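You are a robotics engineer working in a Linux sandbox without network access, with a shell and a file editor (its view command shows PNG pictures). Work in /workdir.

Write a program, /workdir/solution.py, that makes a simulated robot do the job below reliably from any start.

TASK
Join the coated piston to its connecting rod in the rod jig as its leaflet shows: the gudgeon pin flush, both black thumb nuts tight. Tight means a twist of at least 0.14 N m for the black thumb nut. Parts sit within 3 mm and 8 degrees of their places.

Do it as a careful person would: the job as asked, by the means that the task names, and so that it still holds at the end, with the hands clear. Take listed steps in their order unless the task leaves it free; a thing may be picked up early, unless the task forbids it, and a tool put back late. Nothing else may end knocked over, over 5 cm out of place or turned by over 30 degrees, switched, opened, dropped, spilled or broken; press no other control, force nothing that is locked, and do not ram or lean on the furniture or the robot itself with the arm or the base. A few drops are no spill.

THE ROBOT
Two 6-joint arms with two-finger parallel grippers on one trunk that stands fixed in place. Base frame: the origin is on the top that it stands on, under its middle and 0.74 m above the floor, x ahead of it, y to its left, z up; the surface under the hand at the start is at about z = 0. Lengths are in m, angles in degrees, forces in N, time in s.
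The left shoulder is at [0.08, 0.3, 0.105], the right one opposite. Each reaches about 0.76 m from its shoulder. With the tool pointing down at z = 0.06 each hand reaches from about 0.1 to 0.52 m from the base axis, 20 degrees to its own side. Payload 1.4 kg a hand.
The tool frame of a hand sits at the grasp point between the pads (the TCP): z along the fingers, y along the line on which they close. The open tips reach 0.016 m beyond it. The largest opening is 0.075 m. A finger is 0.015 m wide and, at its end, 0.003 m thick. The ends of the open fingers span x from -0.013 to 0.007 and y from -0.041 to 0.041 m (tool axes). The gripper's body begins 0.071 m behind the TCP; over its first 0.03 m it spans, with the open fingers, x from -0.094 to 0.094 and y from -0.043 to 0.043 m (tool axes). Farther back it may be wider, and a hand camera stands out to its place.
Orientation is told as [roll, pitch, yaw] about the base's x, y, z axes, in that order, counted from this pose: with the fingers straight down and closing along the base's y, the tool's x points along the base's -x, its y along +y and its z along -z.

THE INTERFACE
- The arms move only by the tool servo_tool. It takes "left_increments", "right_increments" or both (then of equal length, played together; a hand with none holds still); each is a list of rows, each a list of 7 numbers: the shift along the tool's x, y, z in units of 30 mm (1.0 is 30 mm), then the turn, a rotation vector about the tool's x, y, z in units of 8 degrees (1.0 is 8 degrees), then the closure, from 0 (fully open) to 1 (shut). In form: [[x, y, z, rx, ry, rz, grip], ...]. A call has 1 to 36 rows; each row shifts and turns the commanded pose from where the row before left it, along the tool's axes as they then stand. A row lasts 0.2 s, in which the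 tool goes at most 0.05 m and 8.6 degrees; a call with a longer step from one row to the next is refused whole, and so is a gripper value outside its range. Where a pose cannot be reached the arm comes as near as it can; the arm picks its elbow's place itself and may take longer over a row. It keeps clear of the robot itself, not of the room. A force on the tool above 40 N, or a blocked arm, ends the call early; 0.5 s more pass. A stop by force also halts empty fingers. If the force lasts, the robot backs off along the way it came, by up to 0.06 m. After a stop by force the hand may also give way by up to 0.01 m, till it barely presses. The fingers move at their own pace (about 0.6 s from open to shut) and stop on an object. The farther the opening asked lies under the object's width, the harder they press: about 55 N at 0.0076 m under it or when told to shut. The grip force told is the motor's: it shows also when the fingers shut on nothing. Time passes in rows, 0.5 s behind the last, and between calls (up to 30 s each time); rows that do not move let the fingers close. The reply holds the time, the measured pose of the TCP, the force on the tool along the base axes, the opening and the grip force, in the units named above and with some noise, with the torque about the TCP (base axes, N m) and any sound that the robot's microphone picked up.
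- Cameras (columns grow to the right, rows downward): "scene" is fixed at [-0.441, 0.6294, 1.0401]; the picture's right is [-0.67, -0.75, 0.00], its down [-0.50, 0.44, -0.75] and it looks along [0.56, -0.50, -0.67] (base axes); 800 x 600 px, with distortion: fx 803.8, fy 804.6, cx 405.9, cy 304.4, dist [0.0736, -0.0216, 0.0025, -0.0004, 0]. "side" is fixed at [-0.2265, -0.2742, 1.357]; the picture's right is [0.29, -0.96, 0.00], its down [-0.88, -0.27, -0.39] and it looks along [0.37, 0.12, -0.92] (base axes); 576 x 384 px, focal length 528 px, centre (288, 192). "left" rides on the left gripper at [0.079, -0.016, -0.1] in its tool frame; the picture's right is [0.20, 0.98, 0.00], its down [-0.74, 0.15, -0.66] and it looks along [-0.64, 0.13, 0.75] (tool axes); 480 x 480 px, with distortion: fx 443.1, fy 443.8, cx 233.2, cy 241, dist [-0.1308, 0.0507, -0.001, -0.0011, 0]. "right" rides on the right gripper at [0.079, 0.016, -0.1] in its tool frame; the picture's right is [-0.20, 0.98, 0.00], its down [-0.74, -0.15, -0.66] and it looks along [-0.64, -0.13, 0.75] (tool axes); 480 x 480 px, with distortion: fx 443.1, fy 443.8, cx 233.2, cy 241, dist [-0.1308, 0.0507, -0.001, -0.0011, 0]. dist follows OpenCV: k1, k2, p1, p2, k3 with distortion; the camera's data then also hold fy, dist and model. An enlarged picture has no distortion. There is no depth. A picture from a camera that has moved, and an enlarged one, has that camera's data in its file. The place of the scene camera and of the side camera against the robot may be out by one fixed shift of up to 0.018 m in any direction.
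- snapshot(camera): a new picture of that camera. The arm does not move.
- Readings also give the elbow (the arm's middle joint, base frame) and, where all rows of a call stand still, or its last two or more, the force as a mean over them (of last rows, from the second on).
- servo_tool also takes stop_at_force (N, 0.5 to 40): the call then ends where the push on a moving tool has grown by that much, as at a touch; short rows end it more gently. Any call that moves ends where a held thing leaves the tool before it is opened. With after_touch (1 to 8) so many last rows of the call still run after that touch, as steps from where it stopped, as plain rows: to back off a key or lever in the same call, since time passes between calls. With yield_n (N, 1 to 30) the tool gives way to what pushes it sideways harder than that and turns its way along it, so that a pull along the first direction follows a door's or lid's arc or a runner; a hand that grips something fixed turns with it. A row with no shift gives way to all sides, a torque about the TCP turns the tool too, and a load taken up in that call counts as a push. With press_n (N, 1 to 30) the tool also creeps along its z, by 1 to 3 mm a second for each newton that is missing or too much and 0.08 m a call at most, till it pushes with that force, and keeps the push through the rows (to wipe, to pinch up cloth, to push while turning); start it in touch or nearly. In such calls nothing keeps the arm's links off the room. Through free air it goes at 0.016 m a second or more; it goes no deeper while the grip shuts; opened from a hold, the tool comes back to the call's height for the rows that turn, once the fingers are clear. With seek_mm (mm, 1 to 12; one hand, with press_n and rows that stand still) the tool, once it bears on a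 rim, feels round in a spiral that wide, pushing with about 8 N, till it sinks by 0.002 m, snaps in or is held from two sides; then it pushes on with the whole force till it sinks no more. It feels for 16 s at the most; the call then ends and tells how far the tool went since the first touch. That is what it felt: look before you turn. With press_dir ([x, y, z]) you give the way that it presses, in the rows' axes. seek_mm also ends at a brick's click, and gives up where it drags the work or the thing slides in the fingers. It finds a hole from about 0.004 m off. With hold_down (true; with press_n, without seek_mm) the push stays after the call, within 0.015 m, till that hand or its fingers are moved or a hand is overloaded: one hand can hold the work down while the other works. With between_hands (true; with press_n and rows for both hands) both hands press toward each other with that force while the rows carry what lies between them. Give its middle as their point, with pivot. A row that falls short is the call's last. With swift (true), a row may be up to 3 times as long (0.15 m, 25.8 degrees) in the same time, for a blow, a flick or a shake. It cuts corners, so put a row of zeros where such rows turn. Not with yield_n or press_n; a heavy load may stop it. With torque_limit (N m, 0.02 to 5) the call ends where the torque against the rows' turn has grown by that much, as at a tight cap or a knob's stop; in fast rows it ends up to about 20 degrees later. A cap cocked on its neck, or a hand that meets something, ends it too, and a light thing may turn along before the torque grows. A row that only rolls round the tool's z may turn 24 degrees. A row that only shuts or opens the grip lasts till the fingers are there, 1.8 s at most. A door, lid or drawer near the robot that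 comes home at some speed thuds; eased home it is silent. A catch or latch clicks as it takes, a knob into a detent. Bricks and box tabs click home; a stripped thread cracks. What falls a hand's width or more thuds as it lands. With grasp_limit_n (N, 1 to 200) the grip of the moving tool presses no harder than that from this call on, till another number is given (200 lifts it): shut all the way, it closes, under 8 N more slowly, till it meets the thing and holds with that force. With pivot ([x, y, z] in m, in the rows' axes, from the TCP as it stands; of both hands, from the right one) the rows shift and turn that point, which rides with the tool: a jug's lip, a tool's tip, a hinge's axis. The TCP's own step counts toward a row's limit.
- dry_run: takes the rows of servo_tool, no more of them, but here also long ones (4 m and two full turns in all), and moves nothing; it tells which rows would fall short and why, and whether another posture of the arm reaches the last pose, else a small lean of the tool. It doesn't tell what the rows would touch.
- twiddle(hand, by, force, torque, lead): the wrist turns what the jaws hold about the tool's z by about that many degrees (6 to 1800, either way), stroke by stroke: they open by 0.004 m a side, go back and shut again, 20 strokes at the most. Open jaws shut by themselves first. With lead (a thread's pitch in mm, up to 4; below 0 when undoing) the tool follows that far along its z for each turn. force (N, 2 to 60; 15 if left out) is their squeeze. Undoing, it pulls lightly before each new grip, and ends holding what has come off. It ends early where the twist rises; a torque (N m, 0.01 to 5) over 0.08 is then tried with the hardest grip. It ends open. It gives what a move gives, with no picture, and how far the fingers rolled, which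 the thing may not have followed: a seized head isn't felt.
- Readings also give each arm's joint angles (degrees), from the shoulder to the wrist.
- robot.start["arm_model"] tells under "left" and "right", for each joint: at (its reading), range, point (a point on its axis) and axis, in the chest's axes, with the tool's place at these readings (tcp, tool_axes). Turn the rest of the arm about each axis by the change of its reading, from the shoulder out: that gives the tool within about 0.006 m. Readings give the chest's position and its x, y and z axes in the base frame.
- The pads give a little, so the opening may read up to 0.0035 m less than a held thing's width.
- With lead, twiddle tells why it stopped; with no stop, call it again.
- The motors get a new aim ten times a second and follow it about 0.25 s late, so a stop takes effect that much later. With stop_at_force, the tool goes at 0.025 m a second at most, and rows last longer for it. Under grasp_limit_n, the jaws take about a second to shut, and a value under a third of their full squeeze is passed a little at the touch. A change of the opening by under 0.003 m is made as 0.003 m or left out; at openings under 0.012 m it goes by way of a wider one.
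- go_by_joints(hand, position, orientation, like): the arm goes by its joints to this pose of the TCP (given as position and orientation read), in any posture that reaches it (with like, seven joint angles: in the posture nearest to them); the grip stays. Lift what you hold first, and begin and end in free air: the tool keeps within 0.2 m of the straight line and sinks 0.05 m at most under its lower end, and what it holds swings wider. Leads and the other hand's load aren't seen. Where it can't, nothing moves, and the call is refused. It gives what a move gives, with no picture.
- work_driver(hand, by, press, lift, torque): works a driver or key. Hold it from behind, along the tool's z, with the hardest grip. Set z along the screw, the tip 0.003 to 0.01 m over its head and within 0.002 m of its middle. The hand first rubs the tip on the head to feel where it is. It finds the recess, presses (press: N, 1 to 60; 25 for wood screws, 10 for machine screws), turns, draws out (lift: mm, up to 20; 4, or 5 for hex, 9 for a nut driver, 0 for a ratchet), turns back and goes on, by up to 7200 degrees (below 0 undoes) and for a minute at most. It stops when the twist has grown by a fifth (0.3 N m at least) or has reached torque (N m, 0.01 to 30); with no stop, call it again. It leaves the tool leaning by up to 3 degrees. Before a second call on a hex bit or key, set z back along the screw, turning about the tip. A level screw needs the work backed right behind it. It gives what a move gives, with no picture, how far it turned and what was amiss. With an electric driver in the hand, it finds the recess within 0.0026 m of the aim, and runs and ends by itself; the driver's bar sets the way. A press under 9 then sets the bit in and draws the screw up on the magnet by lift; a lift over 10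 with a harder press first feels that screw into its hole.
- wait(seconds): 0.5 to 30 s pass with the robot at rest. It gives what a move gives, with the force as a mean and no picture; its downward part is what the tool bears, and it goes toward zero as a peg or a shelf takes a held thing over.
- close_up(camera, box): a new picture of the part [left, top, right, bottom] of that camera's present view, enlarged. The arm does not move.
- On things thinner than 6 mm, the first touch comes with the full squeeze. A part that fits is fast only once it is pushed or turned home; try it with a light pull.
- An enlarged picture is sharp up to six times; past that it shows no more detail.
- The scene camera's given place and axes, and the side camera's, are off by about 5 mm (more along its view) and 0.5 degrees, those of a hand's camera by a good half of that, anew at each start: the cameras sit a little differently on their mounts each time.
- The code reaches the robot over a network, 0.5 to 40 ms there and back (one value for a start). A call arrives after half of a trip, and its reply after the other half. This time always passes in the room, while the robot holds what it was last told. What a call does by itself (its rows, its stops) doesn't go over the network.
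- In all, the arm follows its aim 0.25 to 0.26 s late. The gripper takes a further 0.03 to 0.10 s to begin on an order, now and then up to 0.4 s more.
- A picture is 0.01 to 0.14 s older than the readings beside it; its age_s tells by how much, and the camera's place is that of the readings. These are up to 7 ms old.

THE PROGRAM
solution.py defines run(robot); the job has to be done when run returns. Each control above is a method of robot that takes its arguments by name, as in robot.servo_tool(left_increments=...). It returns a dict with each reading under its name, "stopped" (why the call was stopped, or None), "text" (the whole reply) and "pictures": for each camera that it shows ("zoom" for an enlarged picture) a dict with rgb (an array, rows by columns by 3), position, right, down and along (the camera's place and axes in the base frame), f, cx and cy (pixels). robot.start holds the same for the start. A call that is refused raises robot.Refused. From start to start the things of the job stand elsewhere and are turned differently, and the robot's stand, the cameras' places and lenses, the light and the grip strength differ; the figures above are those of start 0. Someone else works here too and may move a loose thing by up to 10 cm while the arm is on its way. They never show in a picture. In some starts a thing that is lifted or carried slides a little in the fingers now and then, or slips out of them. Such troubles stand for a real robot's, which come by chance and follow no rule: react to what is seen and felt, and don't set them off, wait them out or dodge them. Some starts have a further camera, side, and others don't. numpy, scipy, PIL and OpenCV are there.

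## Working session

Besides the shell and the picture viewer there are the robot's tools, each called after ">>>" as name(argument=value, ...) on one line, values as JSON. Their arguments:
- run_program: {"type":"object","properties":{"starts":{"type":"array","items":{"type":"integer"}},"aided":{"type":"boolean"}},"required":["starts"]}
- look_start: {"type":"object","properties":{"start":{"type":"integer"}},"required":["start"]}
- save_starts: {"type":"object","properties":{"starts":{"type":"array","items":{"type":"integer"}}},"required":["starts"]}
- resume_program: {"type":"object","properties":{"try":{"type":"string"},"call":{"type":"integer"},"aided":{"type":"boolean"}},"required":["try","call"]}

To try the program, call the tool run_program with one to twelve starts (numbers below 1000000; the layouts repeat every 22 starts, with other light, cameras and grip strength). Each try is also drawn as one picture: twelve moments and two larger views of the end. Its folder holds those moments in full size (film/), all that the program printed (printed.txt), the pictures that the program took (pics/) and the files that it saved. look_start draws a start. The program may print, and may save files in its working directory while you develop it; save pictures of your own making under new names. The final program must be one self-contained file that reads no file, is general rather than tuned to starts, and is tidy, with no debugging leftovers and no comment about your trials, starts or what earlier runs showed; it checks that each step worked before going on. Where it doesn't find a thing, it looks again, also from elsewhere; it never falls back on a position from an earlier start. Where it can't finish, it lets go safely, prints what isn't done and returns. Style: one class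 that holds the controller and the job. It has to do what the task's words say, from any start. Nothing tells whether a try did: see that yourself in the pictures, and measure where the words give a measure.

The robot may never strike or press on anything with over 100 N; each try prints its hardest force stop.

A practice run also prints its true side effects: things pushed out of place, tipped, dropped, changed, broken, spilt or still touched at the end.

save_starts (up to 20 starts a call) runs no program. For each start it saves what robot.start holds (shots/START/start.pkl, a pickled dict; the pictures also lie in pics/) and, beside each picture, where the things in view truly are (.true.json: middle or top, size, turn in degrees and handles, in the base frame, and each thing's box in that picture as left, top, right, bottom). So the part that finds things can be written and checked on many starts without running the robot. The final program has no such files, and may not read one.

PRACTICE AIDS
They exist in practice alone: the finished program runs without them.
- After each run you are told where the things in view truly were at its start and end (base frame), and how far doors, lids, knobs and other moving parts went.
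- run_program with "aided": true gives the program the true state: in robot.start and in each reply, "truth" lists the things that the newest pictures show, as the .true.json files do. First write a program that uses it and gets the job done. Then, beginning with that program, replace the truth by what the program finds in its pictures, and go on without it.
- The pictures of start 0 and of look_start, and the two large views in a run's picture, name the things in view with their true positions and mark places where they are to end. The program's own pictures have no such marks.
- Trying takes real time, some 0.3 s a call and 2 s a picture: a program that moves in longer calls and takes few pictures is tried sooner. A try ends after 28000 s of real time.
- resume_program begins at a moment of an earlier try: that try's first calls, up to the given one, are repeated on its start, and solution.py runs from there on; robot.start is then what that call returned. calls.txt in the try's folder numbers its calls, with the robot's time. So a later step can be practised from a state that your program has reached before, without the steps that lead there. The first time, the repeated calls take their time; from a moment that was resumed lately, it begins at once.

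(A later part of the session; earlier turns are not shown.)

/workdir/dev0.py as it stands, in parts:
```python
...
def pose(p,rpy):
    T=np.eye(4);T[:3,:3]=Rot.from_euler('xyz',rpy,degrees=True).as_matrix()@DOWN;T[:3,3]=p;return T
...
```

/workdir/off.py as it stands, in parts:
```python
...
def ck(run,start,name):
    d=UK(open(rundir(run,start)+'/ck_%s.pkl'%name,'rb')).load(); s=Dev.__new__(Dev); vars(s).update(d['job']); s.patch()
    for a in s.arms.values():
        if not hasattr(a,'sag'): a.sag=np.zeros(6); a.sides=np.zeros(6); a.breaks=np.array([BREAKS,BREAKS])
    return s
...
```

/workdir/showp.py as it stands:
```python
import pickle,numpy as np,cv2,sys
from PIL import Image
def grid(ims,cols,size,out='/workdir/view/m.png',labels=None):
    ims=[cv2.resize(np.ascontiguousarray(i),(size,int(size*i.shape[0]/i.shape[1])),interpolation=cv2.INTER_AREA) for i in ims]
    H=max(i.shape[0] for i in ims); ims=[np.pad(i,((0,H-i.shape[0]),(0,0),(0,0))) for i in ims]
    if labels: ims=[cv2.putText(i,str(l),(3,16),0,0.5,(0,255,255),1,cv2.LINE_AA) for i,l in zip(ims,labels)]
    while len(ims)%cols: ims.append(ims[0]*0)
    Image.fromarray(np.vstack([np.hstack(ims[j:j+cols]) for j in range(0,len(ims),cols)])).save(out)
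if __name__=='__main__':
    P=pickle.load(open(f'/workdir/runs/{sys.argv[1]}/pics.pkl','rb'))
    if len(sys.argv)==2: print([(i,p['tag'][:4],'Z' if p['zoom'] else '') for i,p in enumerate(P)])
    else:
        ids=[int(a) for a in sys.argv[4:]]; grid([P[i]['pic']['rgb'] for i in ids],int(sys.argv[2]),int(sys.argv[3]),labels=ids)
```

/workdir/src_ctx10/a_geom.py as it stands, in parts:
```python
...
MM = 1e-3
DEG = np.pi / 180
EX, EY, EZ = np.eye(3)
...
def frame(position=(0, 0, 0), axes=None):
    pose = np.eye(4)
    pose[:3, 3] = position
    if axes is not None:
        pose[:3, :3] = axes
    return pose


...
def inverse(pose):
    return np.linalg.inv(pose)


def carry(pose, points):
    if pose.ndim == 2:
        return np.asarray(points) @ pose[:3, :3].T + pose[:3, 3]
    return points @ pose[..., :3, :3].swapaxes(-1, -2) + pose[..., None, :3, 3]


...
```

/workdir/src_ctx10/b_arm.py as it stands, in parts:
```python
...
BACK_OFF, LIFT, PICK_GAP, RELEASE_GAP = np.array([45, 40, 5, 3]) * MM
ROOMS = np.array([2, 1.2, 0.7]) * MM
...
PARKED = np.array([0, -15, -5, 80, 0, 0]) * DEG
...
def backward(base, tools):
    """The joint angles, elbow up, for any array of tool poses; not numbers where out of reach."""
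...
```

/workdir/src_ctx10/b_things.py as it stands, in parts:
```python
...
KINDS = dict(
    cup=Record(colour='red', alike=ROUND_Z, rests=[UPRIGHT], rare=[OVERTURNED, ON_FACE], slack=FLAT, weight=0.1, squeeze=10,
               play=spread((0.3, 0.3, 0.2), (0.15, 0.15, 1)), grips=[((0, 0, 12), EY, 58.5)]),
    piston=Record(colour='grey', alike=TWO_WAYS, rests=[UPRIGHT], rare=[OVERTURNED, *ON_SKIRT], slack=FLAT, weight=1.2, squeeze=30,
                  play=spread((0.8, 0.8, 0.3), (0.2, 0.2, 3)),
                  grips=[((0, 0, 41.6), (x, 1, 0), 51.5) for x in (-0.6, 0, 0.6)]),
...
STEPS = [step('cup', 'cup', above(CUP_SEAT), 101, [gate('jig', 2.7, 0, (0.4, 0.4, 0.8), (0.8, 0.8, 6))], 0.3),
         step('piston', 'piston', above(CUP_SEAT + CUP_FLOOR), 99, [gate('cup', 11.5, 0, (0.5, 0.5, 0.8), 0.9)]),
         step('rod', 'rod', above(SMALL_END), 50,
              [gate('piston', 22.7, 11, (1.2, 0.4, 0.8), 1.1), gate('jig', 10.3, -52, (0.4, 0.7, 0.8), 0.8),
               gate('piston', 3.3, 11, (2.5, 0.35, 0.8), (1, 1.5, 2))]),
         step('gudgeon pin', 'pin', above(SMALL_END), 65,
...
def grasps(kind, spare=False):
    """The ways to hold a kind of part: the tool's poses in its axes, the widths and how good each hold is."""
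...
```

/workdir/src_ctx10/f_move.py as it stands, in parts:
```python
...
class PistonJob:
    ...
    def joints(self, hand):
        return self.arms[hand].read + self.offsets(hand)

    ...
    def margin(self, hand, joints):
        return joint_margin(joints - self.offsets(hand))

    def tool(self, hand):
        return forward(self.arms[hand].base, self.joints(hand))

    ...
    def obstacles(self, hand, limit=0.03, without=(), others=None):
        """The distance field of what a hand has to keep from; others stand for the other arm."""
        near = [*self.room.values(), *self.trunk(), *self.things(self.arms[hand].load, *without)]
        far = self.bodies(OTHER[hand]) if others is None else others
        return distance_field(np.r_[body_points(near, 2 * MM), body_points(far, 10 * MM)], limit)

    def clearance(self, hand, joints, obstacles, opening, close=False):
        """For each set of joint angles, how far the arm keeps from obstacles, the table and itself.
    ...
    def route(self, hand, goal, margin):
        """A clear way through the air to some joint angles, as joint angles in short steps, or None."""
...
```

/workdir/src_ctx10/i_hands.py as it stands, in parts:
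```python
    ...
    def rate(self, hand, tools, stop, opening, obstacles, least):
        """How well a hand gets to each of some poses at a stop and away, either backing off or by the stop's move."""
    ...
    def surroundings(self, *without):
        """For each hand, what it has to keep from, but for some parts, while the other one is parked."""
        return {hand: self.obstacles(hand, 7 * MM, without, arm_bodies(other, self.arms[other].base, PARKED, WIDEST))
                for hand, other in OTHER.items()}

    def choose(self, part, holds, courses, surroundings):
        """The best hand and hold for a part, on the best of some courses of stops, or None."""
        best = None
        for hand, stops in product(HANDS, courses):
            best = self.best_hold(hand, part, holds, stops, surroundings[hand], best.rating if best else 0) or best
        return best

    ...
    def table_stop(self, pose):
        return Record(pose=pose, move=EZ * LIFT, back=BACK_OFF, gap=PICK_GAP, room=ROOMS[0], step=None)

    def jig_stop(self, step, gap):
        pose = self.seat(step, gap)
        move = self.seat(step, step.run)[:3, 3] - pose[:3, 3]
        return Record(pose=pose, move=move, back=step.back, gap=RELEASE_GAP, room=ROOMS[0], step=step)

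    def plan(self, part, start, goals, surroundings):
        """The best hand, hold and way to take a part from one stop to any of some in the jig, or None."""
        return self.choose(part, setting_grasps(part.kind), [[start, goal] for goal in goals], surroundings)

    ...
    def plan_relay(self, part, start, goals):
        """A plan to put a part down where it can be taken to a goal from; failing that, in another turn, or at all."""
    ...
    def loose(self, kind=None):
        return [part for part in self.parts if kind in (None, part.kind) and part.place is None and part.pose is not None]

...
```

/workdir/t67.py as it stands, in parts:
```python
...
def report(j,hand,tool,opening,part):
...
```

```bash
cd /workdir && cat src/b_arm.py | sed -n 1,125p | grep -v '^$' | tail -75; cat > t81.py <<'E'
from t67 import *
j=ck(28,15,'piston'); hand='right'; arm=j.arms[hand]
print(j.joints(hand)/DEG, j.joints('left')/DEG)
obs=j.obstacles(hand)
print('clear now',j.clearance(hand,j.joints(hand)[None],obs,arm.opening))
home=j.errand.stops[0].pose
print(report(j,hand,j.tool(hand),arm.opening,arm.load))
part=arm.load; kind=KINDS[part.kind]; obstacles=j.surroundings(part)[hand]
poses=home@kind.alike
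r=j.rate(hand,poses@inverse(arm.hold),j.table_stop(home),arm.width+2*RELEASE_GAP,obstacles,MM); print(r)
for P in poses:
    q=backward(arm.base,frame(EZ*LIFT)@P@inverse(arm.hold)); print(q/DEG,j.margin(hand,q),j.clearance(hand,q[None],obs,arm.opening))
    for m in (.025,.015,.008): print(m, j.route(hand,q,m) is not None)
E
python t81.py
```

```text
ROOMS = np.array([2, 1.2, 0.7]) * MM
# What sightings teach about an arm: its joints' offsets and their play, its base's shift and its camera's mount.
OFFSETS, PLAY, SHIFT, MOUNT = slice(0, 6), slice(6, 12), slice(12, 15), slice(15, 21)
ARM_DOUBT = np.r_[np.array([2, 1, 1, 4, 1.5, 1.5]) * DEG, [0.25 * DEG] * 6, 0.02, 0.02, 0.001, [0.4 * MM] * 3, [0.3 * DEG] * 3]
PARKED = np.array([0, -15, -5, 80, 0, 0]) * DEG
def link_frames(base, joints):
    """The frames of the six links and of the tool, for any array of joint angles."""
    joints = np.asarray(joints)
    pose, frames = base, []
    for k, origin in enumerate((np.zeros(3), SHOULDER, UPPER_ARM, FOREARM, WRIST, np.zeros(3))):
        step = np.tile(frame(origin), joints.shape[:-1] + (1, 1))
        a, b = (JOINT_AXES[k] + 1) % 3, (JOINT_AXES[k] + 2) % 3
        step[..., a, a] = step[..., b, b] = np.cos(joints[..., k])
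        step[..., b, a] = np.sin(joints[..., k])
        step[..., a, b] = -step[..., b, a]
        pose = pose @ step
        frames.append(pose)
    return frames + [pose @ FLANGE_TO_TOOL]
def forward(base, joints):
    return link_frames(base, joints)[-1]
def backward(base, tools):
    """The joint angles, elbow up, for any array of tool poses; not numbers where out of reach."""
    flange = inverse(base) @ tools @ inverse(FLANGE_TO_TOOL)
    x, y, z = np.moveaxis(flange[..., :3, 3], -1, 0)
    turn = np.arctan2(y, x)
    cos, sin = np.cos(turn)[..., None], np.sin(turn)[..., None]
    ahead = cos * flange[..., 0, :3] + sin * flange[..., 1, :3]
    aside = cos * flange[..., 1, :3] - sin * flange[..., 0, :3]
    pitch = np.arctan2(-flange[..., 2, 0], ahead[..., 0])
    out = np.hypot(x, y) - SHOULDER[0] - WRIST[0] * np.cos(pitch)
    up = z - SHOULDER[2] + WRIST[0] * np.sin(pitch)
    upper, fore, span = UPPER_ARM[2], np.linalg.norm(FOREARM), np.hypot(out, up)
    with np.errstate(invalid='ignore'):
        shoulder = np.arctan2(out, up) - np.arccos((span ** 2 + upper ** 2 - fore ** 2) / (2 * span * upper))
    slope = np.arctan2(upper * np.cos(shoulder) - up, out - upper * np.sin(shoulder))
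    slope += np.arctan2(FOREARM[2], FOREARM[0])
    return np.stack([turn, shoulder, slope - shoulder, pitch - slope, np.arcsin(np.clip(aside[..., 0], -1, 1)),
                     np.arctan2(-aside[..., 2], aside[..., 1])], axis=-1)
def joint_margin(joints):
    """Degrees to the nearest end of a joint's range; a stretched elbow counts as one."""
    margins = np.minimum(joints - JOINT_LOW, JOINT_HIGH - joints) / DEG
    return np.nan_to_num(np.minimum(margins.min(-1), joints[..., 2] / DEG + 60), nan=-99)
def joint_effects(base, joints, point):
    """How a point of the hand moves and turns for each joint: a column of six for each."""
    frames = link_frames(base, joints)
    axes = np.array([frames[k][:3, JOINT_AXES[k]] for k in range(6)])
    return np.c_[np.cross(axes, point - np.array([each[:3, 3] for each in frames[:6]])), axes].T
def read_tool(readings, hand):
    axes = Rotation.from_euler('xyz', readings[hand + '_orientation'], degrees=True).as_matrix()
    return frame(readings[hand + '_position'], axes @ DOWN)
def read_joints(readings, hand):
    """The joint angles that agree best with their own rounded readings and with those of the tool's pose."""
    side = 1 if hand == 'right' else -1
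    joints = (np.delete(readings[hand + '_joint angles'], 2) - [0, 0, 90, 0, 90, 0]) * [side, 1, 1, 1, -side, side] * DEG
    tool, noise = forward(ARM_BASE[hand], joints), spread(0.1, 0.04)
    effects = joint_effects(ARM_BASE[hand], joints, tool[:3, 3]) / noise[:, None]
    gap = gap_at(tool[:3, 3], tool, read_tool(readings, hand)) / noise
    return joints + np.linalg.solve(effects.T @ effects + np.eye(6) / (0.032 * DEG) ** 2, effects.T @ gap)
def steadiest_move(effects, gap):
    """The move that closes a gap, given in tolerances, with those joints whose jumps disturb it least."""
    options = effects * JOINT_SETS[:, None]
    normal = options.swapaxes(1, 2) @ options + np.eye(6) / (4 * DEG) ** 2
    moves = np.linalg.solve(normal, options.swapaxes(1, 2) @ gap[:, None])
    left = np.linalg.norm(gap - (options @ moves)[..., 0], axis=1)
    noise = JOINT_SETS * (JUMPS + 0.25 * np.abs(moves[..., 0])) * np.linalg.norm(effects, axis=0)
    return moves[np.argmin(np.sum(noise ** 2, axis=1) + left ** 2 + 100 * np.maximum(left - 0.7, 0)), :, 0]
def backed(tools, length):
    """Tool poses drawn back: straight up, unless they lean far."""
    moved = np.array(tools)
    moved[..., :3, 3] += length * np.where(tools[..., 2:3, 2] < -0.89, EZ, -tools[..., :3, 2])
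    return moved
def joint_steps(start, goal, length):
    """Joint angles from start to goal, in steps that move the hand by about a length."""
    count = int(np.abs((goal - start) * LEVERS).sum() / length) + 1
    return np.linspace(start, goal, count + 1)[1:]
[15.61 13.22 -6.69 82.74 -0.3  15.84] [-39.59  17.33  36.4  -28.13 -40.67 -94.24]
clear now [0.01]
[]
[6.7  5.43]
[57.45 19.5   2.7  72.96  5.77 53.26] 15.246113526694224 [0.]
0.025 False
0.015 False
0.008 False
[  78.23    4.43   21.34   61.22   -8.37 -105.93] 7.930796984307931 [0.]
0.025 False
0.015 False
0.008 False
```

```bash
cd /workdir && for s in 17 18; do echo == $s; grep -n -E "TROUBLE|PICK|REGROUP|STOPPED|regrouped|ASIDE" runs/028_start$s/log.txt | cut -c1-200; done
```

```text
== 17
14:PICK cup cup right 16.9 at [152.94  19.92   0.07] tilts [14, 15] tcp [-2.67  0.   21.95] z [ 0.26  0.   -0.97] x [-0.97  0.   -0.26] way [0. 0. 1.] cpu 31
59:PICK piston piston right 21.5 at [105.27 105.42   1.5 ] tilts [18, 15] tcp [-4.01  0.   44.98] z [ 0.26  0.   -0.97] x [-0.97  0.   -0.26] way [0. 0. 1.] cpu 41
115:PICK rod rod left 18.0 at [231.07  67.34   7.95] tilts [0, 90] tcp [ 0.  10.3 88. ] z [ 0. -1.  0.] x [ 0. -0. -1.] way [0. 0. 1.] cpu 63
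125:  STOPPED left stopped in row 10 (left hand): the held thing left the tool; the commanded pose is now the measured one []
126:TROUBLE the rod is not in the hand
127:REGROUP rod
136:regrouped; missing []
139:PICK rod RELAY right 17.7 at [340.99 -34.17  18.24] tilts [16, 13] tcp [ 0.  10.3 27. ] z [ 0. -1.  0.] x [ 0. -0. -1.] way None cpu 101
153:PICK rod rod left 18.1 at [138.77  72.99   7.32] tilts [18, 70] tcp [ 0.  10.7 91.7] z [ 0.   -0.94 -0.34] x [ 0.    0.34 -0.94] way [0. 0. 1.] cpu 103
237:PICK pin gudgeon pin right 18.6 at [117.91 -78.77   8.51] tilts [5, 30] tcp [-5.15 18.    8.92] z [ 0.5   0.   -0.87] x [ 0. -1. -0.] way [0. 1. 0.] cpu 154
343:PICK shell RELAY right 4.3 at [ 296.59 -217.7     0.1 ] tilts [24, 51] tcp [  0.    12.3  -16.32] z [ 0.   -0.42  0.91] x [ 0.   -0.91 -0.42] way None cpu 232
352:TROUBLE the shell is not in the hand
353:REGROUP lower shell
356:regrouped; missing []
359:PICK shell RELAY right 3.8 at [ 319.83 -246.03    0.29] tilts [25, 51] tcp [  0.    12.3  -16.32] z [ 0.   -0.42  0.91] x [ 0.   -0.91 -0.42] way None cpu 274
362:TROUBLE the shell is not where it was
363:REGROUP lower shell
365:regrouped; missing []
368:PICK shell RELAY right 22.0 at [ 404.89 -290.97    0.27] tilts [0, 0] tcp [ -3.    0.  -22.3] z [ 0. -0.  1.] x [-1.  0.  0.] way None cpu 312
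379:  STOPPED right stopped in row 11 (right hand): the held thing left the tool; the commanded pose is now the measured one []
384:PICK shell RELAY right 4.3 at [205.66  68.48   0.16] tilts [24, 51] tcp [  0.    12.3  -16.32] z [ 0.   -0.42  0.91] x [ 0.   -0.91 -0.42] way None cpu 351
392:TROUBLE the hand was held up on its way to the shell
393:REGROUP lower shell
395:regrouped; missing []
398:PICK shell RELAY right 5.8 at [211.85  60.91   0.51] tilts [29, 46] tcp [  0.    13.45 -16.02] z [ 0.   -0.5   0.87] x [ 0.   -0.87 -0.5 ] way None cpu 390
406:TROUBLE the hand was held up on its way to the shell
407:REGROUP lower shell
409:regrouped; missing []
412:PICK shell RELAY right 5.4 at [210.65  64.86   0.26] tilts [24, 51] tcp [  0.    12.3  -16.32] z [ 0.   -0.42  0.91] x [ 0.   -0.91 -0.42] way None cpu 434
421:TROUBLE the shell is not in the hand
422:REGROUP lower shell
425:regrouped; missing []
428:PICK shell RELAY left 22.0 at [186.86  66.03   1.39] tilts [1, 1] tcp [ -3.36   0.   -22.02] z [ 0.09 -0.    1.  ] x [-1.    0.    0.09] way None cpu 478
443:PICK shell RELAY left 22.0 at [168.34  39.06   0.15] tilts [0, 0] tcp [ -3.    0.  -22.3] z [ 0. -0.  1.] x [-1.  0.  0.] way None cpu 513
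458:PICK shell RELAY left 22.0 at [168.34  74.09   0.06] tilts [2, 2] tcp [ -3.    0.  -22.3] z [ 0. -0.  1.] x [-1.  0.  0.] way None cpu 546
473:PICK shell RELAY left 22.0 at [271.78 111.12  -0.  ] tilts [1, 1] tcp [  3.    0.  -22.3] z [-0.  0.  1.] x [1. 0. 0.] way None cpu 576
487:TROUBLE no way was found to take the lower shell
== 18
19:PICK cup cup right 16.9 at [154.41  92.28   0.14] tilts [14, 15] tcp [-2.67  0.   21.95] z [ 0.26  0.   -0.97] x [-0.97  0.   -0.26] way [0. 0. 1.] cpu 37
70:PICK piston piston right 21.7 at [144.65 -31.37   0.14] tilts [10, 10] tcp [-3.7   0.   45.31] z [ 0.17  0.   -0.98] x [-0.98  0.   -0.17] way [0. 0. 1.] cpu 48
120:PICK rod RELAY right 18.6 at [407.09 -22.81   7.84] tilts [20, 20] tcp [ 0.    9.68 87.48] z [ 0.   -0.94  0.34] x [ 0.   -0.34 -0.94] way None cpu 73
134:PICK rod rod left 17.9 at [104.58 -28.18   8.92] tilts [0, 90] tcp [ 0.  10.3 88. ] z [ 0. -1.  0.] x [ 0. -0. -1.] way [0. 0. 1.] cpu 75
235:PICK pin gudgeon pin right 19.4 at [263.33  -7.33   8.68] tilts [1, 30] tcp [-5.15 18.    8.92] z [ 0.5   0.   -0.87] x [ 0. -1. -0.] way [0. 1. 0.] cpu 131
337:PICK shell RELAY right 22.0 at [ 459.06 -213.11    0.09] tilts [0, 0] tcp [  3.    0.  -22.3] z [-0.  0.  1.] x [1. 0. 0.] way None cpu 185
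352:PICK shell RELAY left 7.7 at [287.73  54.42   0.16] tilts [29, 46] tcp [  0.    13.45 -16.02] z [ 0.   -0.5   0.87] x [ 0.   -0.87 -0.5 ] way None cpu 205
361:TROUBLE the shell is not in the hand
362:REGROUP lower shell
365:regrouped; missing []
368:PICK shell RELAY left 22.0 at [291.73  71.04   0.57] tilts [1, 1] tcp [  3.    0.  -22.3] z [-0.  0.  1.] x [1. 0. 0.] way None cpu 229
383:PICK shell RELAY right 7.7 at [217.95  20.31   0.06] tilts [30, 46] tcp [  0.    13.45 -16.02] z [ 0.   -0.5   0.87] x [ 0.   -0.87 -0.5 ] way None cpu 248
391:TROUBLE the hand was held up on its way to the shell
392:REGROUP lower shell
394:regrouped; missing []
397:PICK shell RELAY right 7.3 at [220.34  24.98   0.15] tilts [29, 46] tcp [  0.    13.45 -16.02] z [ 0.   -0.5   0.87] x [ 0.   -0.87 -0.5 ] way None cpu 267
405:TROUBLE the hand was held up on its way to the shell
406:REGROUP lower shell
408:regrouped; missing []
411:PICK shell RELAY right 6.7 at [220.21  21.56   0.14] tilts [30, 46] tcp [  0.    13.45 -16.02] z [ 0.   -0.5   0.87] x [ 0.   -0.87 -0.5 ] way None cpu 289
420:  STOPPED right stopped in row 5 (right hand): the held thing left the tool; the commanded pose is now the measured one []
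421:TROUBLE the shell is not in the hand
422:REGROUP lower shell
426:regrouped; missing []
429:PICK shell RELAY right 5.7 at [216.78  27.64   0.02] tilts [29, 46] tcp [  0.    13.45 -16.02] z [ 0.   -0.5   0.87] x [ 0.   -0.87 -0.5 ] way None cpu 330
437:TROUBLE the hand was held up on its way to the shell
438:REGROUP lower shell
440:regrouped; missing []
443:PICK shell RELAY right 3.0 at [217.59  28.08   0.42] tilts [24, 51] tcp [  0.    12.3  -16.32] z [ 0.   -0.42  0.91] x [ 0.   -0.91 -0.42] way None cpu 352
451:TROUBLE the hand was held up on its way to the shell
```

```bash
cd /workdir && cat > t82.py <<'E'
from off import *
for run,starts in ((27,(0,2,8,9,10,11,12,13,14,15)),(28,(1,3,4,5,6,7,16,17,18,19))):
  for s in starts:
    j=ck(run,s,'survey')
    print(run,s,'jig',(j.jig.pose[:3,3]*1e3).round(),[( (p.pose[:3,3]*1e3).round().tolist(),round(p.pose[2,2],2)) for p in j.loose('shell')])
E
python t82.py; sed -n 337,358p runs/028_start17/log.txt | cut -c1-180
```

```text
27 0 jig [341. -98.   0.] [([154.0, -25.0, 20.0], np.float64(1.0)), ([434.0, -240.0, 0.0], np.float64(-1.0))]
27 2 jig [ 340. -215.    0.] [([345.0, -344.0, 0.0], np.float64(-1.0)), ([443.0, -508.0, 20.0], np.float64(1.0))]
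27 8 jig [292. -55.   0.] [([365.0, -211.0, 0.0], np.float64(-1.0)), ([359.0, -294.0, 20.0], np.float64(1.0))]
27 9 jig [ 329. -100.    0.] [([459.0, -260.0, 20.0], np.float64(1.0)), ([336.0, -245.0, 1.0], np.float64(-1.0))]
27 10 jig [295. -60.   0.] [([304.0, -258.0, 20.0], np.float64(1.0)), ([312.0, -175.0, 1.0], np.float64(-1.0))]
27 11 jig [297. -61.  -0.] [([136.0, -61.0, 20.0], np.float64(1.0)), ([410.0, -175.0, 0.0], np.float64(-1.0))]
27 12 jig [ 295. -156.    0.] [([285.0, -302.0, 0.0], np.float64(-1.0)), ([221.0, -189.0, 21.0], np.float64(0.97))]
27 13 jig [295. -46.   0.] [([343.0, -203.0, 0.0], np.float64(-1.0)), ([308.0, -276.0, 20.0], np.float64(1.0))]
27 14 jig [ 340. -116.    0.] [([447.0, -243.0, 0.0], np.float64(-1.0)), ([167.0, -202.0, 20.0], np.float64(1.0))]
27 15 jig [ 328. -188.   -0.] [([399.0, -297.0, 20.0], np.float64(1.0)), ([323.0, -338.0, 0.0], np.float64(-1.0))]
28 1 jig [283. -65.   0.] [([134.0, -63.0, 20.0], np.float64(1.0)), ([378.0, -203.0, 0.0], np.float64(-1.0))]
28 3 jig [ 339. -118.    0.] [([226.0, -123.0, 20.0], np.float64(1.0)), ([332.0, -262.0, 0.0], np.float64(-1.0))]
28 4 jig [287. -50.   0.] [([302.0, -168.0, 0.0], np.float64(-1.0)), ([431.0, -134.0, 20.0], np.float64(1.0))]
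28 5 jig [ 354. -204.    0.] [([451.0, -392.0, 20.0], np.float64(1.0)), ([347.0, -383.0, 0.0], np.float64(-1.0))]
28 6 jig [306. -90.   0.] [([390.0, -350.0, 20.0], np.float64(1.0)), ([301.0, -195.0, 0.0], np.float64(-1.0))]
28 7 jig [281. -56.   0.] [([389.0, -200.0, 0.0], np.float64(-1.0)), ([416.0, -111.0, 20.0], np.float64(1.0))]
28 16 jig [ 353. -217.    0.] [([267.0, -292.0, 20.0], np.float64(0.98)), ([465.0, -286.0, 0.0], np.float64(-1.0))]
28 17 jig [293. -61.   0.] [([297.0, -218.0, 0.0], np.float64(-1.0)), ([388.0, -342.0, 20.0], np.float64(1.0))]
28 18 jig [ 341. -185.    0.] [([459.0, -213.0, 0.0], np.float64(-1.0)), ([145.0, -154.0, 20.0], np.float64(1.0))]
28 19 jig [297. -98.   0.] [([306.0, -265.0, 0.0], np.float64(-1.0)), ([313.0, -149.0, 28.0], np.float64(1.0))]
     piston      [-0.29 -1.09  0.12 | 0.03 -0.01  0.61]
     rod         [ 0.10 -0.82  0.33 |-0.25 -0.36 -0.80]
     gudgeon pin [-0.45 -0.80 -0.16 |-0.11  0.07  0.19]
CHECKPOINT gudgeon pin call 613 t 972.6 cpu 189
 open_up shell right 14.4 room 2.0 1s
 open_up shell right 15.0 room 2.0 1s
PICK shell RELAY right 4.3 at [ 296.59 -217.7     0.1 ] tilts [24, 51] tcp [  0.    12.3  -16.32] z [ 0.   -0.42  0.91] x [ 0.   -0.91 -0.42] way None cpu 232
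  grip right 49.0 -> 49.2 0.0
  #218 r   she 63/313 4.1
  settle True 0 1.5 -> [-1.14  0.94 -0.34 | 0.03  0.16 -0.15] F [-1.3, -1.8, -1.2]
  #219 r   she 61/303 2.0
  settle False 20 3.3 -> [-1.82  0.38 -2.14 | 0.66 -0.25  0.21] F [-1.1, 0.4, 2.1]
  #220 r   she 62/305 1.0
  settle False 20 2.7 -> [-1.27 -0.76 -1.51 | 0.21 -0.27  0.25] F [-0.2, 2.5, 1.2]
  grip right 0.0 -> 0.0 23.7
TROUBLE the shell is not in the hand
REGROUP lower shell
  grip right 45.0 -> 45.2 0.0
  ident shell True #222 score 0.62 shown 1.00 colour 0.86 around 0.00 [ 319.93 -245.96   -0.52]
regrouped; missing []
 open_up shell right 14.4 room 2.0 1s
 open_up shell right 15.0 room 2.0 1s
```

```bash
cd /workdir && cat > t83.py <<'E'
from t67 import *
for s in (17,18):
    j=ck(28,s,'gudgeon_pin')
    for a in j.arms.values(): a.read=PARKED.copy()
    ways=STEPS[4]; goals=[j.jig_stop(st,st.drop) for st in ways]
    for p in j.loose('shell'):
        print(s,p.pose[:3,3]*1e3,'rel',carry(inverse(j.jig.pose),p.pose[:3,3])*1e3,'axis',p.pose[:3,1],p.pose[2,2])
        if p.pose[2,2]<0: continue
        S=j.surroundings(p); start=j.table_stop(p.pose)
        print(' direct',j.plan(p,start,goals,S))
        for room in ROOMS:
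            start.room=room
            r=j.choose(p,grasps('shell',True),[[start]],S); print(' any',room,r and (r.hand,r.rating,r.tools[0][:3,3]*1e3,r.tools[0][:3,2],r.width))
        start.room=ROOMS[0]; t=time.time()
        r=j.plan_relay(p,start,goals); print(' relay',r and (r.hand,r.rating,r.tools[0][:3,3]*1e3,r.tools[0][:3,2],r.stops[1].pose[:3,3]),time.time()-t)
    for p in j.parts: print('   ',p.kind,(carry(inverse(j.jig.pose),p.pose[:3,3])*1e3).round())
E
python t83.py
```

```text
17 [ 296.59 -217.7     0.1 ] rel [   3.07 -156.97    0.1 ] axis [-0.91  0.42  0.  ] -0.9999904661937067
17 [ 388.01 -341.68   19.53] rel [  94.36 -281.03   19.53] axis [-0.73  0.68  0.  ] 0.9999958931227569
 direct None
 any 0.002 ('right', np.float64(13.202950264021291), array([13.29,  0.  , -2.24]), array([-0.17,  0.  , -0.98]), np.float64(0.02080000000000003))
 any 0.0012 ('right', np.float64(13.202950264021291), array([13.29,  0.  , -2.24]), array([-0.17,  0.  , -0.98]), np.float64(0.02080000000000003))
 any 0.0007 ('right', np.float64(13.202950264021291), array([13.29,  0.  , -2.24]), array([-0.17,  0.  , -0.98]), np.float64(0.02080000000000003))
 relay ('right', np.float64(19.915392745633447), array([16.94,  0.  ,  1.17]), array([-0.17,  0.  , -0.98]), array([0.17, 0.07, 0.02])) 5.396275758743286
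    cup [-0. -0.  9.]
    piston [-0. -1. 11.]
    rod [ 0. -1. 41.]
    shell [   3. -157.    0.]
    shell [  94. -281.   20.]
    spool [-70.  44.  24.]
    cap [132.  78.   0.]
    pin [-0. -1. 40.]
    nut [  68. -142.    0.]
    nut [110. -43.   0.]
18 [ 459.06 -213.11    0.09] rel [118.11 -27.04   0.09] axis [-1.    0.05  0.  ] -0.9999913830881924
18 [ 144.99 -154.02   19.52] rel [-196.33   30.03   19.52] axis [-0.8   0.61  0.  ] 0.9999869011126824
 direct None
 any 0.002 ('left', np.float64(13.526335207954942), array([20.55,  0.  ,  0.24]), array([-0.26,  0.  , -0.97]), np.float64(0.02080000000000003))
 any 0.0012 ('left', np.float64(13.526335207954942), array([20.55,  0.  ,  0.24]), array([-0.26,  0.  , -0.97]), np.float64(0.02080000000000003))
 any 0.0007 ('left', np.float64(13.526335207954942), array([20.55,  0.  ,  0.24]), array([-0.26,  0.  , -0.97]), np.float64(0.02080000000000003))
 relay ('left', np.float64(20.269337081640074), array([20.55,  0.  ,  0.24]), array([-0.26,  0.  , -0.97]), array([ 0.22, -0.01,  0.02])) 2.7136294841766357
    cup [0. 0. 9.]
    piston [ 1. -0. 11.]
    rod [ 1.  0. 40.]
    shell [118. -27.   0.]
    shell [-196.   30.   20.]
    spool [-160. -103.   16.]
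    cap [  20. -211.    0.]
    pin [ 1. -1. 40.]
    nut [  62. -118.    0.]
    nut [ 154. -251.    0.]
```

```bash
cd /workdir && sed -n 368,384p runs/028_start17/log.txt | cut -c1-180; echo; sed -n 115,153p runs/028_start17/log.txt | cut -c1-180; echo; grep -n -E "TROUBLE|PICK|REGROUP|STOPPED|regrouped|ASIDE" runs/028_start7/log.txt | cut -c1-200
```

```text
PICK shell RELAY right 22.0 at [ 404.89 -290.97    0.27] tilts [0, 0] tcp [ -3.    0.  -22.3] z [ 0. -0.  1.] x [-1.  0.  0.] way None cpu 312
  grip right 30.8 -> 31.2 0.0
  #228 r   she 70/312 1.8
  settle True 0 0.9 -> [-0.30 -0.38 -0.74 | 0.32 -0.12 -0.05] F [-2.3, 0.2, -0.4]
  #229 r   she 70/307 0.8
  settle True 4 5.5 -> [ 0.31  0.07  0.36 | 0.04 -0.90 -0.08] F [-0.3, 1.3, 0.6]
  #230 r   she 69/304 0.2
  settle True 3 0.9 -> [-0.45  0.02  0.27 | 0.03 -0.24 -0.03] F [-1.7, 1.0, -0.6]
  grip right 0.0 -> 20.8 16.1
  #231 r   she 68/290 0.7
  #232 r   she 69/272 2.4
  STOPPED right stopped in row 11 (right hand): the held thing left the tool; the commanded pose is now the measured one []
  settle False 1 11.3 -> [ 4.43  2.68 -9.41 |-0.58  0.39 -0.42] F [1.3, 2.9, 7.0]
  grip right 26.8 -> 26.4 0.0
  #233 r   she 63/323 10.3
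 open_up shell left 15.0 room 2.0 0s
PICK shell RELAY right 4.3 at [205.66  68.48   0.16] tilts [24, 51] tcp [  0.    12.3  -16.32] z [ 0.   -0.42  0.91] x [ 0.   -0.91 -0.42] way None cpu 351

PICK rod rod left 18.0 at [231.07  67.34   7.95] tilts [0, 90] tcp [ 0.  10.3 88. ] z [ 0. -1.  0.] x [ 0. -0. -1.] way [0. 0. 1.] cpu 63
  grip left 71.0 -> 71.2 0.1
  #84 l   jig 59/158 2.0 rod 55/411 1.3
  settle True 0 1.3 -> [ 0.39  0.12  1.20 |-0.19 -0.09 -0.13] F [0.9, -1.3, 0.1]
  #85 l   jig 47/123 0.6 rod 54/504 0.6
  settle True 1 4.1 -> [-0.46  0.46 -0.23 |-0.36 -0.39 -0.04] F [1.7, -1.4, -0.4]
  #86 l   rod 56/570 0.4
  settle True 4 0.8 -> [-0.26 -0.02  0.20 | 0.03 -0.32 -0.03] F [0.3, -0.3, 0.4]
  grip left 0.0 -> 60.0 53.0
  #87 l   jig 61/160 1.7 rod 55/570 0.5
  STOPPED left stopped in row 10 (left hand): the held thing left the tool; the commanded pose is now the measured one []
TROUBLE the rod is not in the hand
REGROUP rod
  grip left 67.0 -> 67.2 0.0
 watcher True az -174 el 23 d 209
 watcher True az 141 el 40 d 234
  #88 l [ 3.39 -2.62 58.98 |-1.19 -1.52  0.04]  jig 68/341 2.9 cup 64/42 0.8 pis 57/274 0.7 !rod* 18/483 9.8
  #89 r [ 3.39 -2.62 58.98 |-1.19 -1.52  0.04]  jig 67/243 2.0 !rod* 30/221 9.6
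  ident rod False #91 score 0.41 shown 0.77 colour 0.83 around 0.23 [349.92 -33.39  -4.79]
  ident rod False #94 score 0.56 shown 0.70 colour 0.84 around 0.16 [341.64 -32.54  15.24]
  ident rod True #105 score 0.57 shown 0.83 colour 0.86 around 0.10 [340.95 -34.19  18.44]
regrouped; missing []
 open_up rod right 14.7 room 2.0 1s
 open_up rod right 11.8 room 2.0 1s
PICK rod RELAY right 17.7 at [340.99 -34.17  18.24] tilts [16, 13] tcp [ 0.  10.3 27. ] z [ 0. -1.  0.] x [ 0. -0. -1.] way None cpu 101
  grip right 32.4 -> 32.4 0.0
  #106 r   jig 63/436 0.8 rod 55/339 1.0
  settle True 1 3.8 -> [-0.08  0.05  0.50 |-0.24  0.07 -0.00] F [3.4, 1.0, 0.5]
  #107 r   jig 63/562 0.9 rod 51/286 0.3
  settle True 1 3.7 -> [ 0.54  0.51  0.34 |-0.08 -0.67  0.10] F [0.6, -0.9, 0.5]
  #108 r   jig 56/676 0.6 rod 52/256 0.4
  settle True 3 1.1 -> [ 0.17  0.27  0.09 |-0.09 -0.61  0.11] F [-5.7, -3.0, -0.6]
  grip right 0.0 -> 20.8 52.8
  #109 r   jig 66/428 1.0 rod 61/303 0.7
  #110 r   rod 65/372 0.2
  settle False 8 6.3 -> [ 0.03  0.33 -1.56 |-0.84  0.42  0.08] F [-1.7, -8.0, -2.8]
  grip right 28.4 -> 28.8 0.1
  #111 r   rod 60/477 4.9
PICK rod rod left 18.1 at [138.77  72.99   7.32] tilts [18, 70] tcp [ 0.  10.7 91.7] z [ 0.   -0.94 -0.34] x [ 0.    0.34 -0.94] way [0. 0. 1.] cpu 103

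19:PICK cup cup right 16.9 at [264.89  60.22   0.1 ] tilts [14, 15] tcp [-2.67  0.   21.95] z [ 0.26  0.   -0.97] x [-0.97  0.   -0.26] way [0. 0. 1.] cpu 37
64:PICK piston piston right 21.3 at [94.32 76.19  0.07] tilts [10, 10] tcp [-3.7   0.   45.31] z [ 0.17  0.   -0.98] x [-0.98  0.   -0.17] way [0. 0. 1.] cpu 48
116:PICK rod rod left 18.3 at [299.03 205.75   7.86] tilts [1, 90] tcp [ 0.  10.3 88. ] z [ 0. -1.  0.] x [ 0. -0. -1.] way [0. 0. 1.] cpu 69
208:PICK pin gudgeon pin right 19.4 at [ 334.15 -243.85    8.58] tilts [1, 30] tcp [-5.15 18.    8.92] z [ 0.5   0.   -0.87] x [ 0. -1. -0.] way [0. 1. 0.] cpu 125
218:  STOPPED right stopped in row 19 (right hand): the held thing left the tool; the commanded pose is now the measured one []
219:TROUBLE the pin is not in the hand
220:REGROUP gudgeon pin
229:regrouped; missing []
231:PICK pin gudgeon pin right 18.8 at [255.41  -2.03  11.84] tilts [19, 50] tcp [-7.77 19.79  6.52] z [ 0.75 -0.17 -0.63] x [-0.13 -0.98  0.11] way [0. 1. 0.] cpu 170
234:TROUBLE the pin is not where it was
235:REGROUP gudgeon pin
238:regrouped; missing ['pin']
239:TROUBLE a pin was not found
240:REGROUP gudgeon pin
247:regrouped; missing ['pin']
248:TROUBLE a pin was not found
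249:REGROUP gudgeon pin
251:regrouped; missing []
253:PICK pin gudgeon pin left 16.3 at [247.96 -11.15  20.92] tilts [28, 30] tcp [ -5.15 -15.     8.92] z [ 0.5  -0.   -0.87] x [ 0.  1. -0.] way [-0. -1. -0.] cpu 238
256:TROUBLE the pin is not where it was
257:REGROUP gudgeon pin
264:regrouped; missing []
266:PICK pin gudgeon pin right 10.1 at [392.56  37.73  10.16] tilts [39, 33] tcp [-6.42 21.44 11.13] z [ 0.48 -0.26 -0.84] x [-0.13 -0.97  0.22] way [0. 1. 0.] cpu 281
311:  STOPPED right stopped in row 2 (right hand): the held thing left the tool; the commanded pose is now the measured one []
313:TROUBLE the pin is not in the hand
```

```bash
cd /workdir && sed -n 208,315p runs/028_start7/log.txt | cut -c1-170
```

```text
PICK pin gudgeon pin right 19.4 at [ 334.15 -243.85    8.58] tilts [1, 30] tcp [-5.15 18.    8.92] z [ 0.5   0.   -0.87] x [ 0. -1. -0.] way [0. 1. 0.] cpu 125
  grip right 26.0 -> 27.5 0.1
  #144 r   pin* 52/213 14.5
  settle True 1 2.0 -> [ 0.18 -0.42  0.32 |-0.18 -0.03 -0.34] F [1.5, -0.5, 0.3]
  #145 r   pin 45/211 5.1
  settle True 2 2.7 -> [-0.29  0.13 -0.38 | 0.29  0.03  0.02] F [-2.7, -0.1, -0.6]
  #146 r   pin* 46/214 5.1
  settle True 2 0.8 -> [-0.12  0.14 -0.25 |-0.21  0.53 -0.15] F [-3.1, -0.7, -1.7]
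  grip right 0.0 -> 15.2 33.7
  #147 r   pin 71/216 5.8
  STOPPED right stopped in row 19 (right hand): the held thing left the tool; the commanded pose is now the measured one []
TROUBLE the pin is not in the hand
REGROUP gudgeon pin
  grip right 22.0 -> 22.0 0.1
 watcher True az -84 el 58 d 267
 watcher True az 94 el 5 d 253
  #148 l [-1.47 67.11  0.70 |-0.40 -0.45  0.60]  jig 71/981 4.1 cup 74/99 1.1 pis 67/365 1.5 rod 63/373 1.9 !pin* 43/144 28.6
  #149 r [-1.49 67.11  0.70 |-0.41 -0.46  0.62]  pis 71/50 6.3 rod 48/636 1.3 !pin* 17/109 29.9
  ident pin False #153 score 0.30 shown 0.99 colour 0.30 around 0.03 [ 316.33 -103.92   -2.75]
  ident pin False #154 score 0.45 shown 0.74 colour 0.74 around 0.19 [215.89 -83.44   8.37]
  ident pin True #170 score 0.52 shown 0.78 colour 0.43 around 0.04 [255.11  -1.56  10.66]
regrouped; missing []
 open_up pin right 13.0 room 2.0 9s
PICK pin gudgeon pin right 18.8 at [255.41  -2.03  11.84] tilts [19, 50] tcp [-7.77 19.79  6.52] z [ 0.75 -0.17 -0.63] x [-0.13 -0.98  0.11] way [0. 1. 0.] cpu 170
  grip right 26.0 -> 26.0 0.1
  #171 r [-12.09 96.79 -24.22 |-3.73 -12.86 144.71]  jig 71/455 2.8 !pin* 18/223 30.9
TROUBLE the pin is not where it was
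REGROUP gudgeon pin
  ident pin False #184 score 0.19 shown 1.00 colour 0.74 around 0.46 [ 584.21 -258.27    3.35]
  ident pin False #198 score 0.25 shown 1.00 colour 0.46 around 0.25 [ 230.43 -130.51   10.25]
regrouped; missing ['pin']
TROUBLE a pin was not found
REGROUP gudgeon pin
  ident pin False #205 score 0.36 shown 0.70 colour 0.89 around 0.04 [395.67  41.72   0.76]
  ident pin False #206 score 0.38 shown 0.69 colour 0.88 around 0.03 [395.73  41.41   1.34]
  ident pin False #213 score 0.42 shown 1.00 colour 0.33 around 0.30 [ 623.65 -225.12   17.33]
  ident pin False #221 score 0.30 shown 1.00 colour 0.91 around 0.48 [ 537.13 -259.81  -55.31]
  ident pin False #228 score 0.45 shown 0.98 colour 0.98 around 0.97 [491.07 -25.65   4.8 ]
  ident pin False #229 score 0.38 shown 0.96 colour 0.99 around 0.48 [478.56  -0.61  16.66]
regrouped; missing ['pin']
TROUBLE a pin was not found
REGROUP gudgeon pin
  ident pin True #234 score 0.51 shown 0.73 colour 0.69 around 0.15 [256.45 -19.12  41.68]
regrouped; missing []
 open_up pin right 13.0 room 2.0 9s
PICK pin gudgeon pin left 16.3 at [247.96 -11.15  20.92] tilts [28, 30] tcp [ -5.15 -15.     8.92] z [ 0.5  -0.   -0.87] x [ 0.  1. -0.] way [-0. -1. -0.] cpu 238
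  grip left 26.0 -> 26.2 0.2
  #235 l [-56.85 21.38 -24.43 |-21.02  3.73 82.66]  jig 60/675 3.3 !pin* 30/198 14.0
TROUBLE the pin is not where it was
REGROUP gudgeon pin
  ident pin False #242 score 0.38 shown 1.00 colour 0.98 around 0.51 [476.44  22.53  24.87]
  ident pin False #243 score 0.37 shown 1.00 colour 0.96 around 0.50 [484.07   0.21   6.21]
  ident pin False #252 score 0.39 shown 0.99 colour 0.53 around 0.37 [ 634.7  -234.19   12.59]
  ident pin False #253 score 0.30 shown 1.00 colour 0.60 around 0.28 [ 629.65 -245.04   16.27]
  ident pin False #255 score 0.35 shown 0.74 colour 0.99 around 0.57 [ 542.48 -103.33    8.64]
  ident pin True #257 score 0.50 shown 0.77 colour 0.56 around 0.00 [399.6   44.42  -2.08]
regrouped; missing []
 open_up pin right 13.0 room 2.0 9s
PICK pin gudgeon pin right 10.1 at [392.56  37.73  10.16] tilts [39, 33] tcp [-6.42 21.44 11.13] z [ 0.48 -0.26 -0.84] x [-0.13 -0.97  0.22] way [0. 1. 0.] cpu 281
  grip right 26.0 -> 26.0 0.1
  #258 r   jig 74/81 2.6 pin 59/174 1.4
  settle True 1 6.7 -> [ 0.06  0.34 -0.12 | 0.04 -0.30 -0.18] F [0.4, 3.0, 1.1]
  #259 r   pin 58/199 6.2
  settle False 20 4.1 -> [-0.89 -1.17 -2.97 | 0.03  1.01  0.15] F [-2.9, -0.6, 0.7]
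  #260 r   pin 63/208 2.9
  settle False 20 4.1 -> [-1.31 -1.89 -2.21 |-0.85  0.98 -0.25] F [-1.4, -1.2, 1.9]
  grip right 0.0 -> 14.3 34.0
  #261 r   pin 52/211 3.7
  #262 r [-1.23 60.18 -0.18 |-4.14  0.10 -2.49]  jig 73/335 3.4 pin 64/195 7.7
 watcher True az 61 el 15 d 257
  #263 r [-1.30 60.85 -0.43 |-4.33 -0.01 -2.98]  jig 78/302 0.4 cup 72/64 1.2 pis 64/207 1.0 pin 65/198 0.9
  #264 l [ 0.39 61.19 -2.92 |-4.29  0.10 -3.17]  jig 67/602 3.9 cup 65/84 1.7 pis 62/349 2.0 rod 67/63 2.1 pin 74/179 3.5
  settle True 4 4.1 -> [-0.21 -0.30  0.46 | 0.46 -2.28  0.47] F [0.0, 3.4, -0.3]
  #265 r [-0.24 60.93  0.27 |-0.54  2.17 -0.53]  jig 76/287 1.9 cup 72/54 0.7 pis 67/167 1.5 pin 63/205 0.3
  #266 l [ 0.21 60.97 -0.19 |-0.46  1.98 -0.66]  jig 65/615 0.3 cup 67/76 0.3 pis 63/340 0.4 rod 63/70 3.2 pin 75/185 0.8
  #267 r [-1.16 54.75 -3.86 |-0.01  0.83  0.02]  jig 74/319 2.2 cup 72/68 1.6 pis 64/274 0.3 pin 65/205 0.2
  #268 l [-0.83 54.84 -4.29 | 0.09  0.97  0.00]  jig 65/628 0.2 cup 69/73 0.2 pis 66/337 0.4 rod 65/66 0.6 pin 72/185 0.7
  settle True 1 4.9 -> [ 0.66 -0.43  0.03 | 0.08 -0.62 -0.01] F [-0.1, 1.0, 0.6]
  #269 r [-0.47 52.55  0.39 |-0.17  0.60  0.03]  jig 76/342 0.9 cup 72/86 2.1 pis 65/298 0.2 pin 67/205 0.1
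  #270 l [-0.36 52.59  0.24 |-0.21  0.66  0.05]  jig 65/662 0.2 cup 72/90 0.3 pis 65/353 0.1 rod 70/75 0.7 pin 73/190 0.6
 watcher True az 74 el 10 d 315
  #271 r [-0.37 53.00  0.19 |-0.16  0.52  0.01]  jig 71/303 0.4 cup 47/68 0.8 pis 63/294 1.0 pin 67/202 0.3
  #272 l [-0.45 52.95  0.25 |-0.10  0.46  0.34]  jig 61/717 3.5 cup 71/81 0.3 pis 68/321 1.4 rod 64/172 2.2 pin 73/203 5.1
 thread piston 48.20000000000001
  settle True 5 3.3 -> [-0.05 -0.04 -0.03 | 0.41  0.28  0.21] F [1.0, 0.5, -1.3]
  #273 r [-0.20 50.13 -0.20 |-0.31 -0.26 -0.18]  jig 74/456 0.6 cup 71/92 0.4 pis 64/334 0.9 pin 67/179 0.6
  #274 l [-0.23 50.14 -0.21 |-0.32 -0.32 -0.08]  jig 62/697 0.1 cup 72/74 0.1 pis 69/318 0.1 rod 62/160 0.4 pin 75/203 0.5
  settle True 6 4.4 -> [-0.28 -0.35 -0.61 | 0.57  0.40  0.32] F [-0.7, 0.1, -1.3]
  #275 r [ 0.13 46.84  0.52 |-0.57 -0.38  0.26]  jig 72/444 0.5 cup 63/74 1.7 pis 61/294 0.8 rod 57/71 0.6 pin 70/116 0.6
  #276 l [ 0.12 46.61  0.85 |-0.89 -0.37 -0.12]  jig 62/675 0.3 cup 70/82 0.3 pis 65/313 0.2 rod 66/173 0.9 pin 72/197 0.5
 through
  settle True 2 4.1 -> [-0.74 -0.44 -0.47 | 0.65 -0.36  0.78] F [-1.4, -0.1, -1.1]
  #277 r [ 0.32 43.60  0.17 |-0.65  0.36 -0.12]  jig 69/473 0.6 cup 66/72 0.4 pis 71/231 1.9 rod 60/57 1.3 pin 69/106 0.8
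  #278 l [ 0.03 43.57  0.37 |-0.82  0.49  0.39]  jig 62/736 0.1 cup 69/93 0.5 pis 67/303 0.4 rod 64/176 1.2 pin 75/198 1.0
  settle True 5 4.1 -> [-0.23  0.79 -0.22 | 1.22 -1.61  0.25] F [-0.7, -0.8, -2.2]
  #279 r [ 0.86 38.82 -0.29 |-1.06  1.67 -0.33]  jig 67/456 1.3 pis 71/97 2.0 rod 55/74 2.2 pin 71/93 0.9
  #280 l [ 0.58 38.77  0.16 |-1.27  1.74 -0.18]  jig 65/745 0.6 cup 72/106 0.1 pis 68/286 0.2 rod 65/176 0.5 pin 80/169 1.6
  settle True 3 4.2 -> [-0.63 -0.70 -0.40 | 0.78 -2.57  0.82] F [0.7, 2.9, -0.8]
  #281 r [ 0.16 35.31  1.01 |-0.90  2.67 -1.08]  jig 65/370 1.1 pis 63/45 1.3 rod 52/116 1.4 pin 69/82 0.9
  #282 l [ 0.16 35.50  0.42 |-1.12  2.67 -0.64]  jig 62/785 0.2 cup 67/166 0.4 pis 63/319 0.4 rod 64/183 0.6 pin 77/179 1.3
  settle True 1 4.3 -> [-0.72  0.56  0.21 | 0.64 -2.46  0.96] F [-1.8, -0.2, -2.0]
  #283 r [-0.62 30.88  1.29 |-0.70  2.40 -0.93]  jig 67/330 2.2 rod 49/167 2.4 pin 66/57 1.3
  #284 l [-0.33 31.04  0.35 |-1.13  2.37 -1.30]  jig 62/707 0.2 cup 66/165 0.1 pis 60/337 0.4 rod 67/192 1.0 pin 74/178 2.1
  STOPPED right stopped in row 2 (right hand): the held thing left the tool; the commanded pose is now the measured one []
  settle False 7 4.3 -> [ 0.83  1.30 -4.04 | 1.14 -1.59  0.57] F [-2.0, -1.2, 0.2]
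TROUBLE the pin is not in the hand
STEP gudgeon pin False t 1501.1 
     cup         [ 0.27  0.06  0.08 | 0.03  0.04 -0.13]
```

```bash
cd /workdir && python off.py -p 28 4 300 7:144,147,170,171,205,234,257,258
```

```text
(no output)
```

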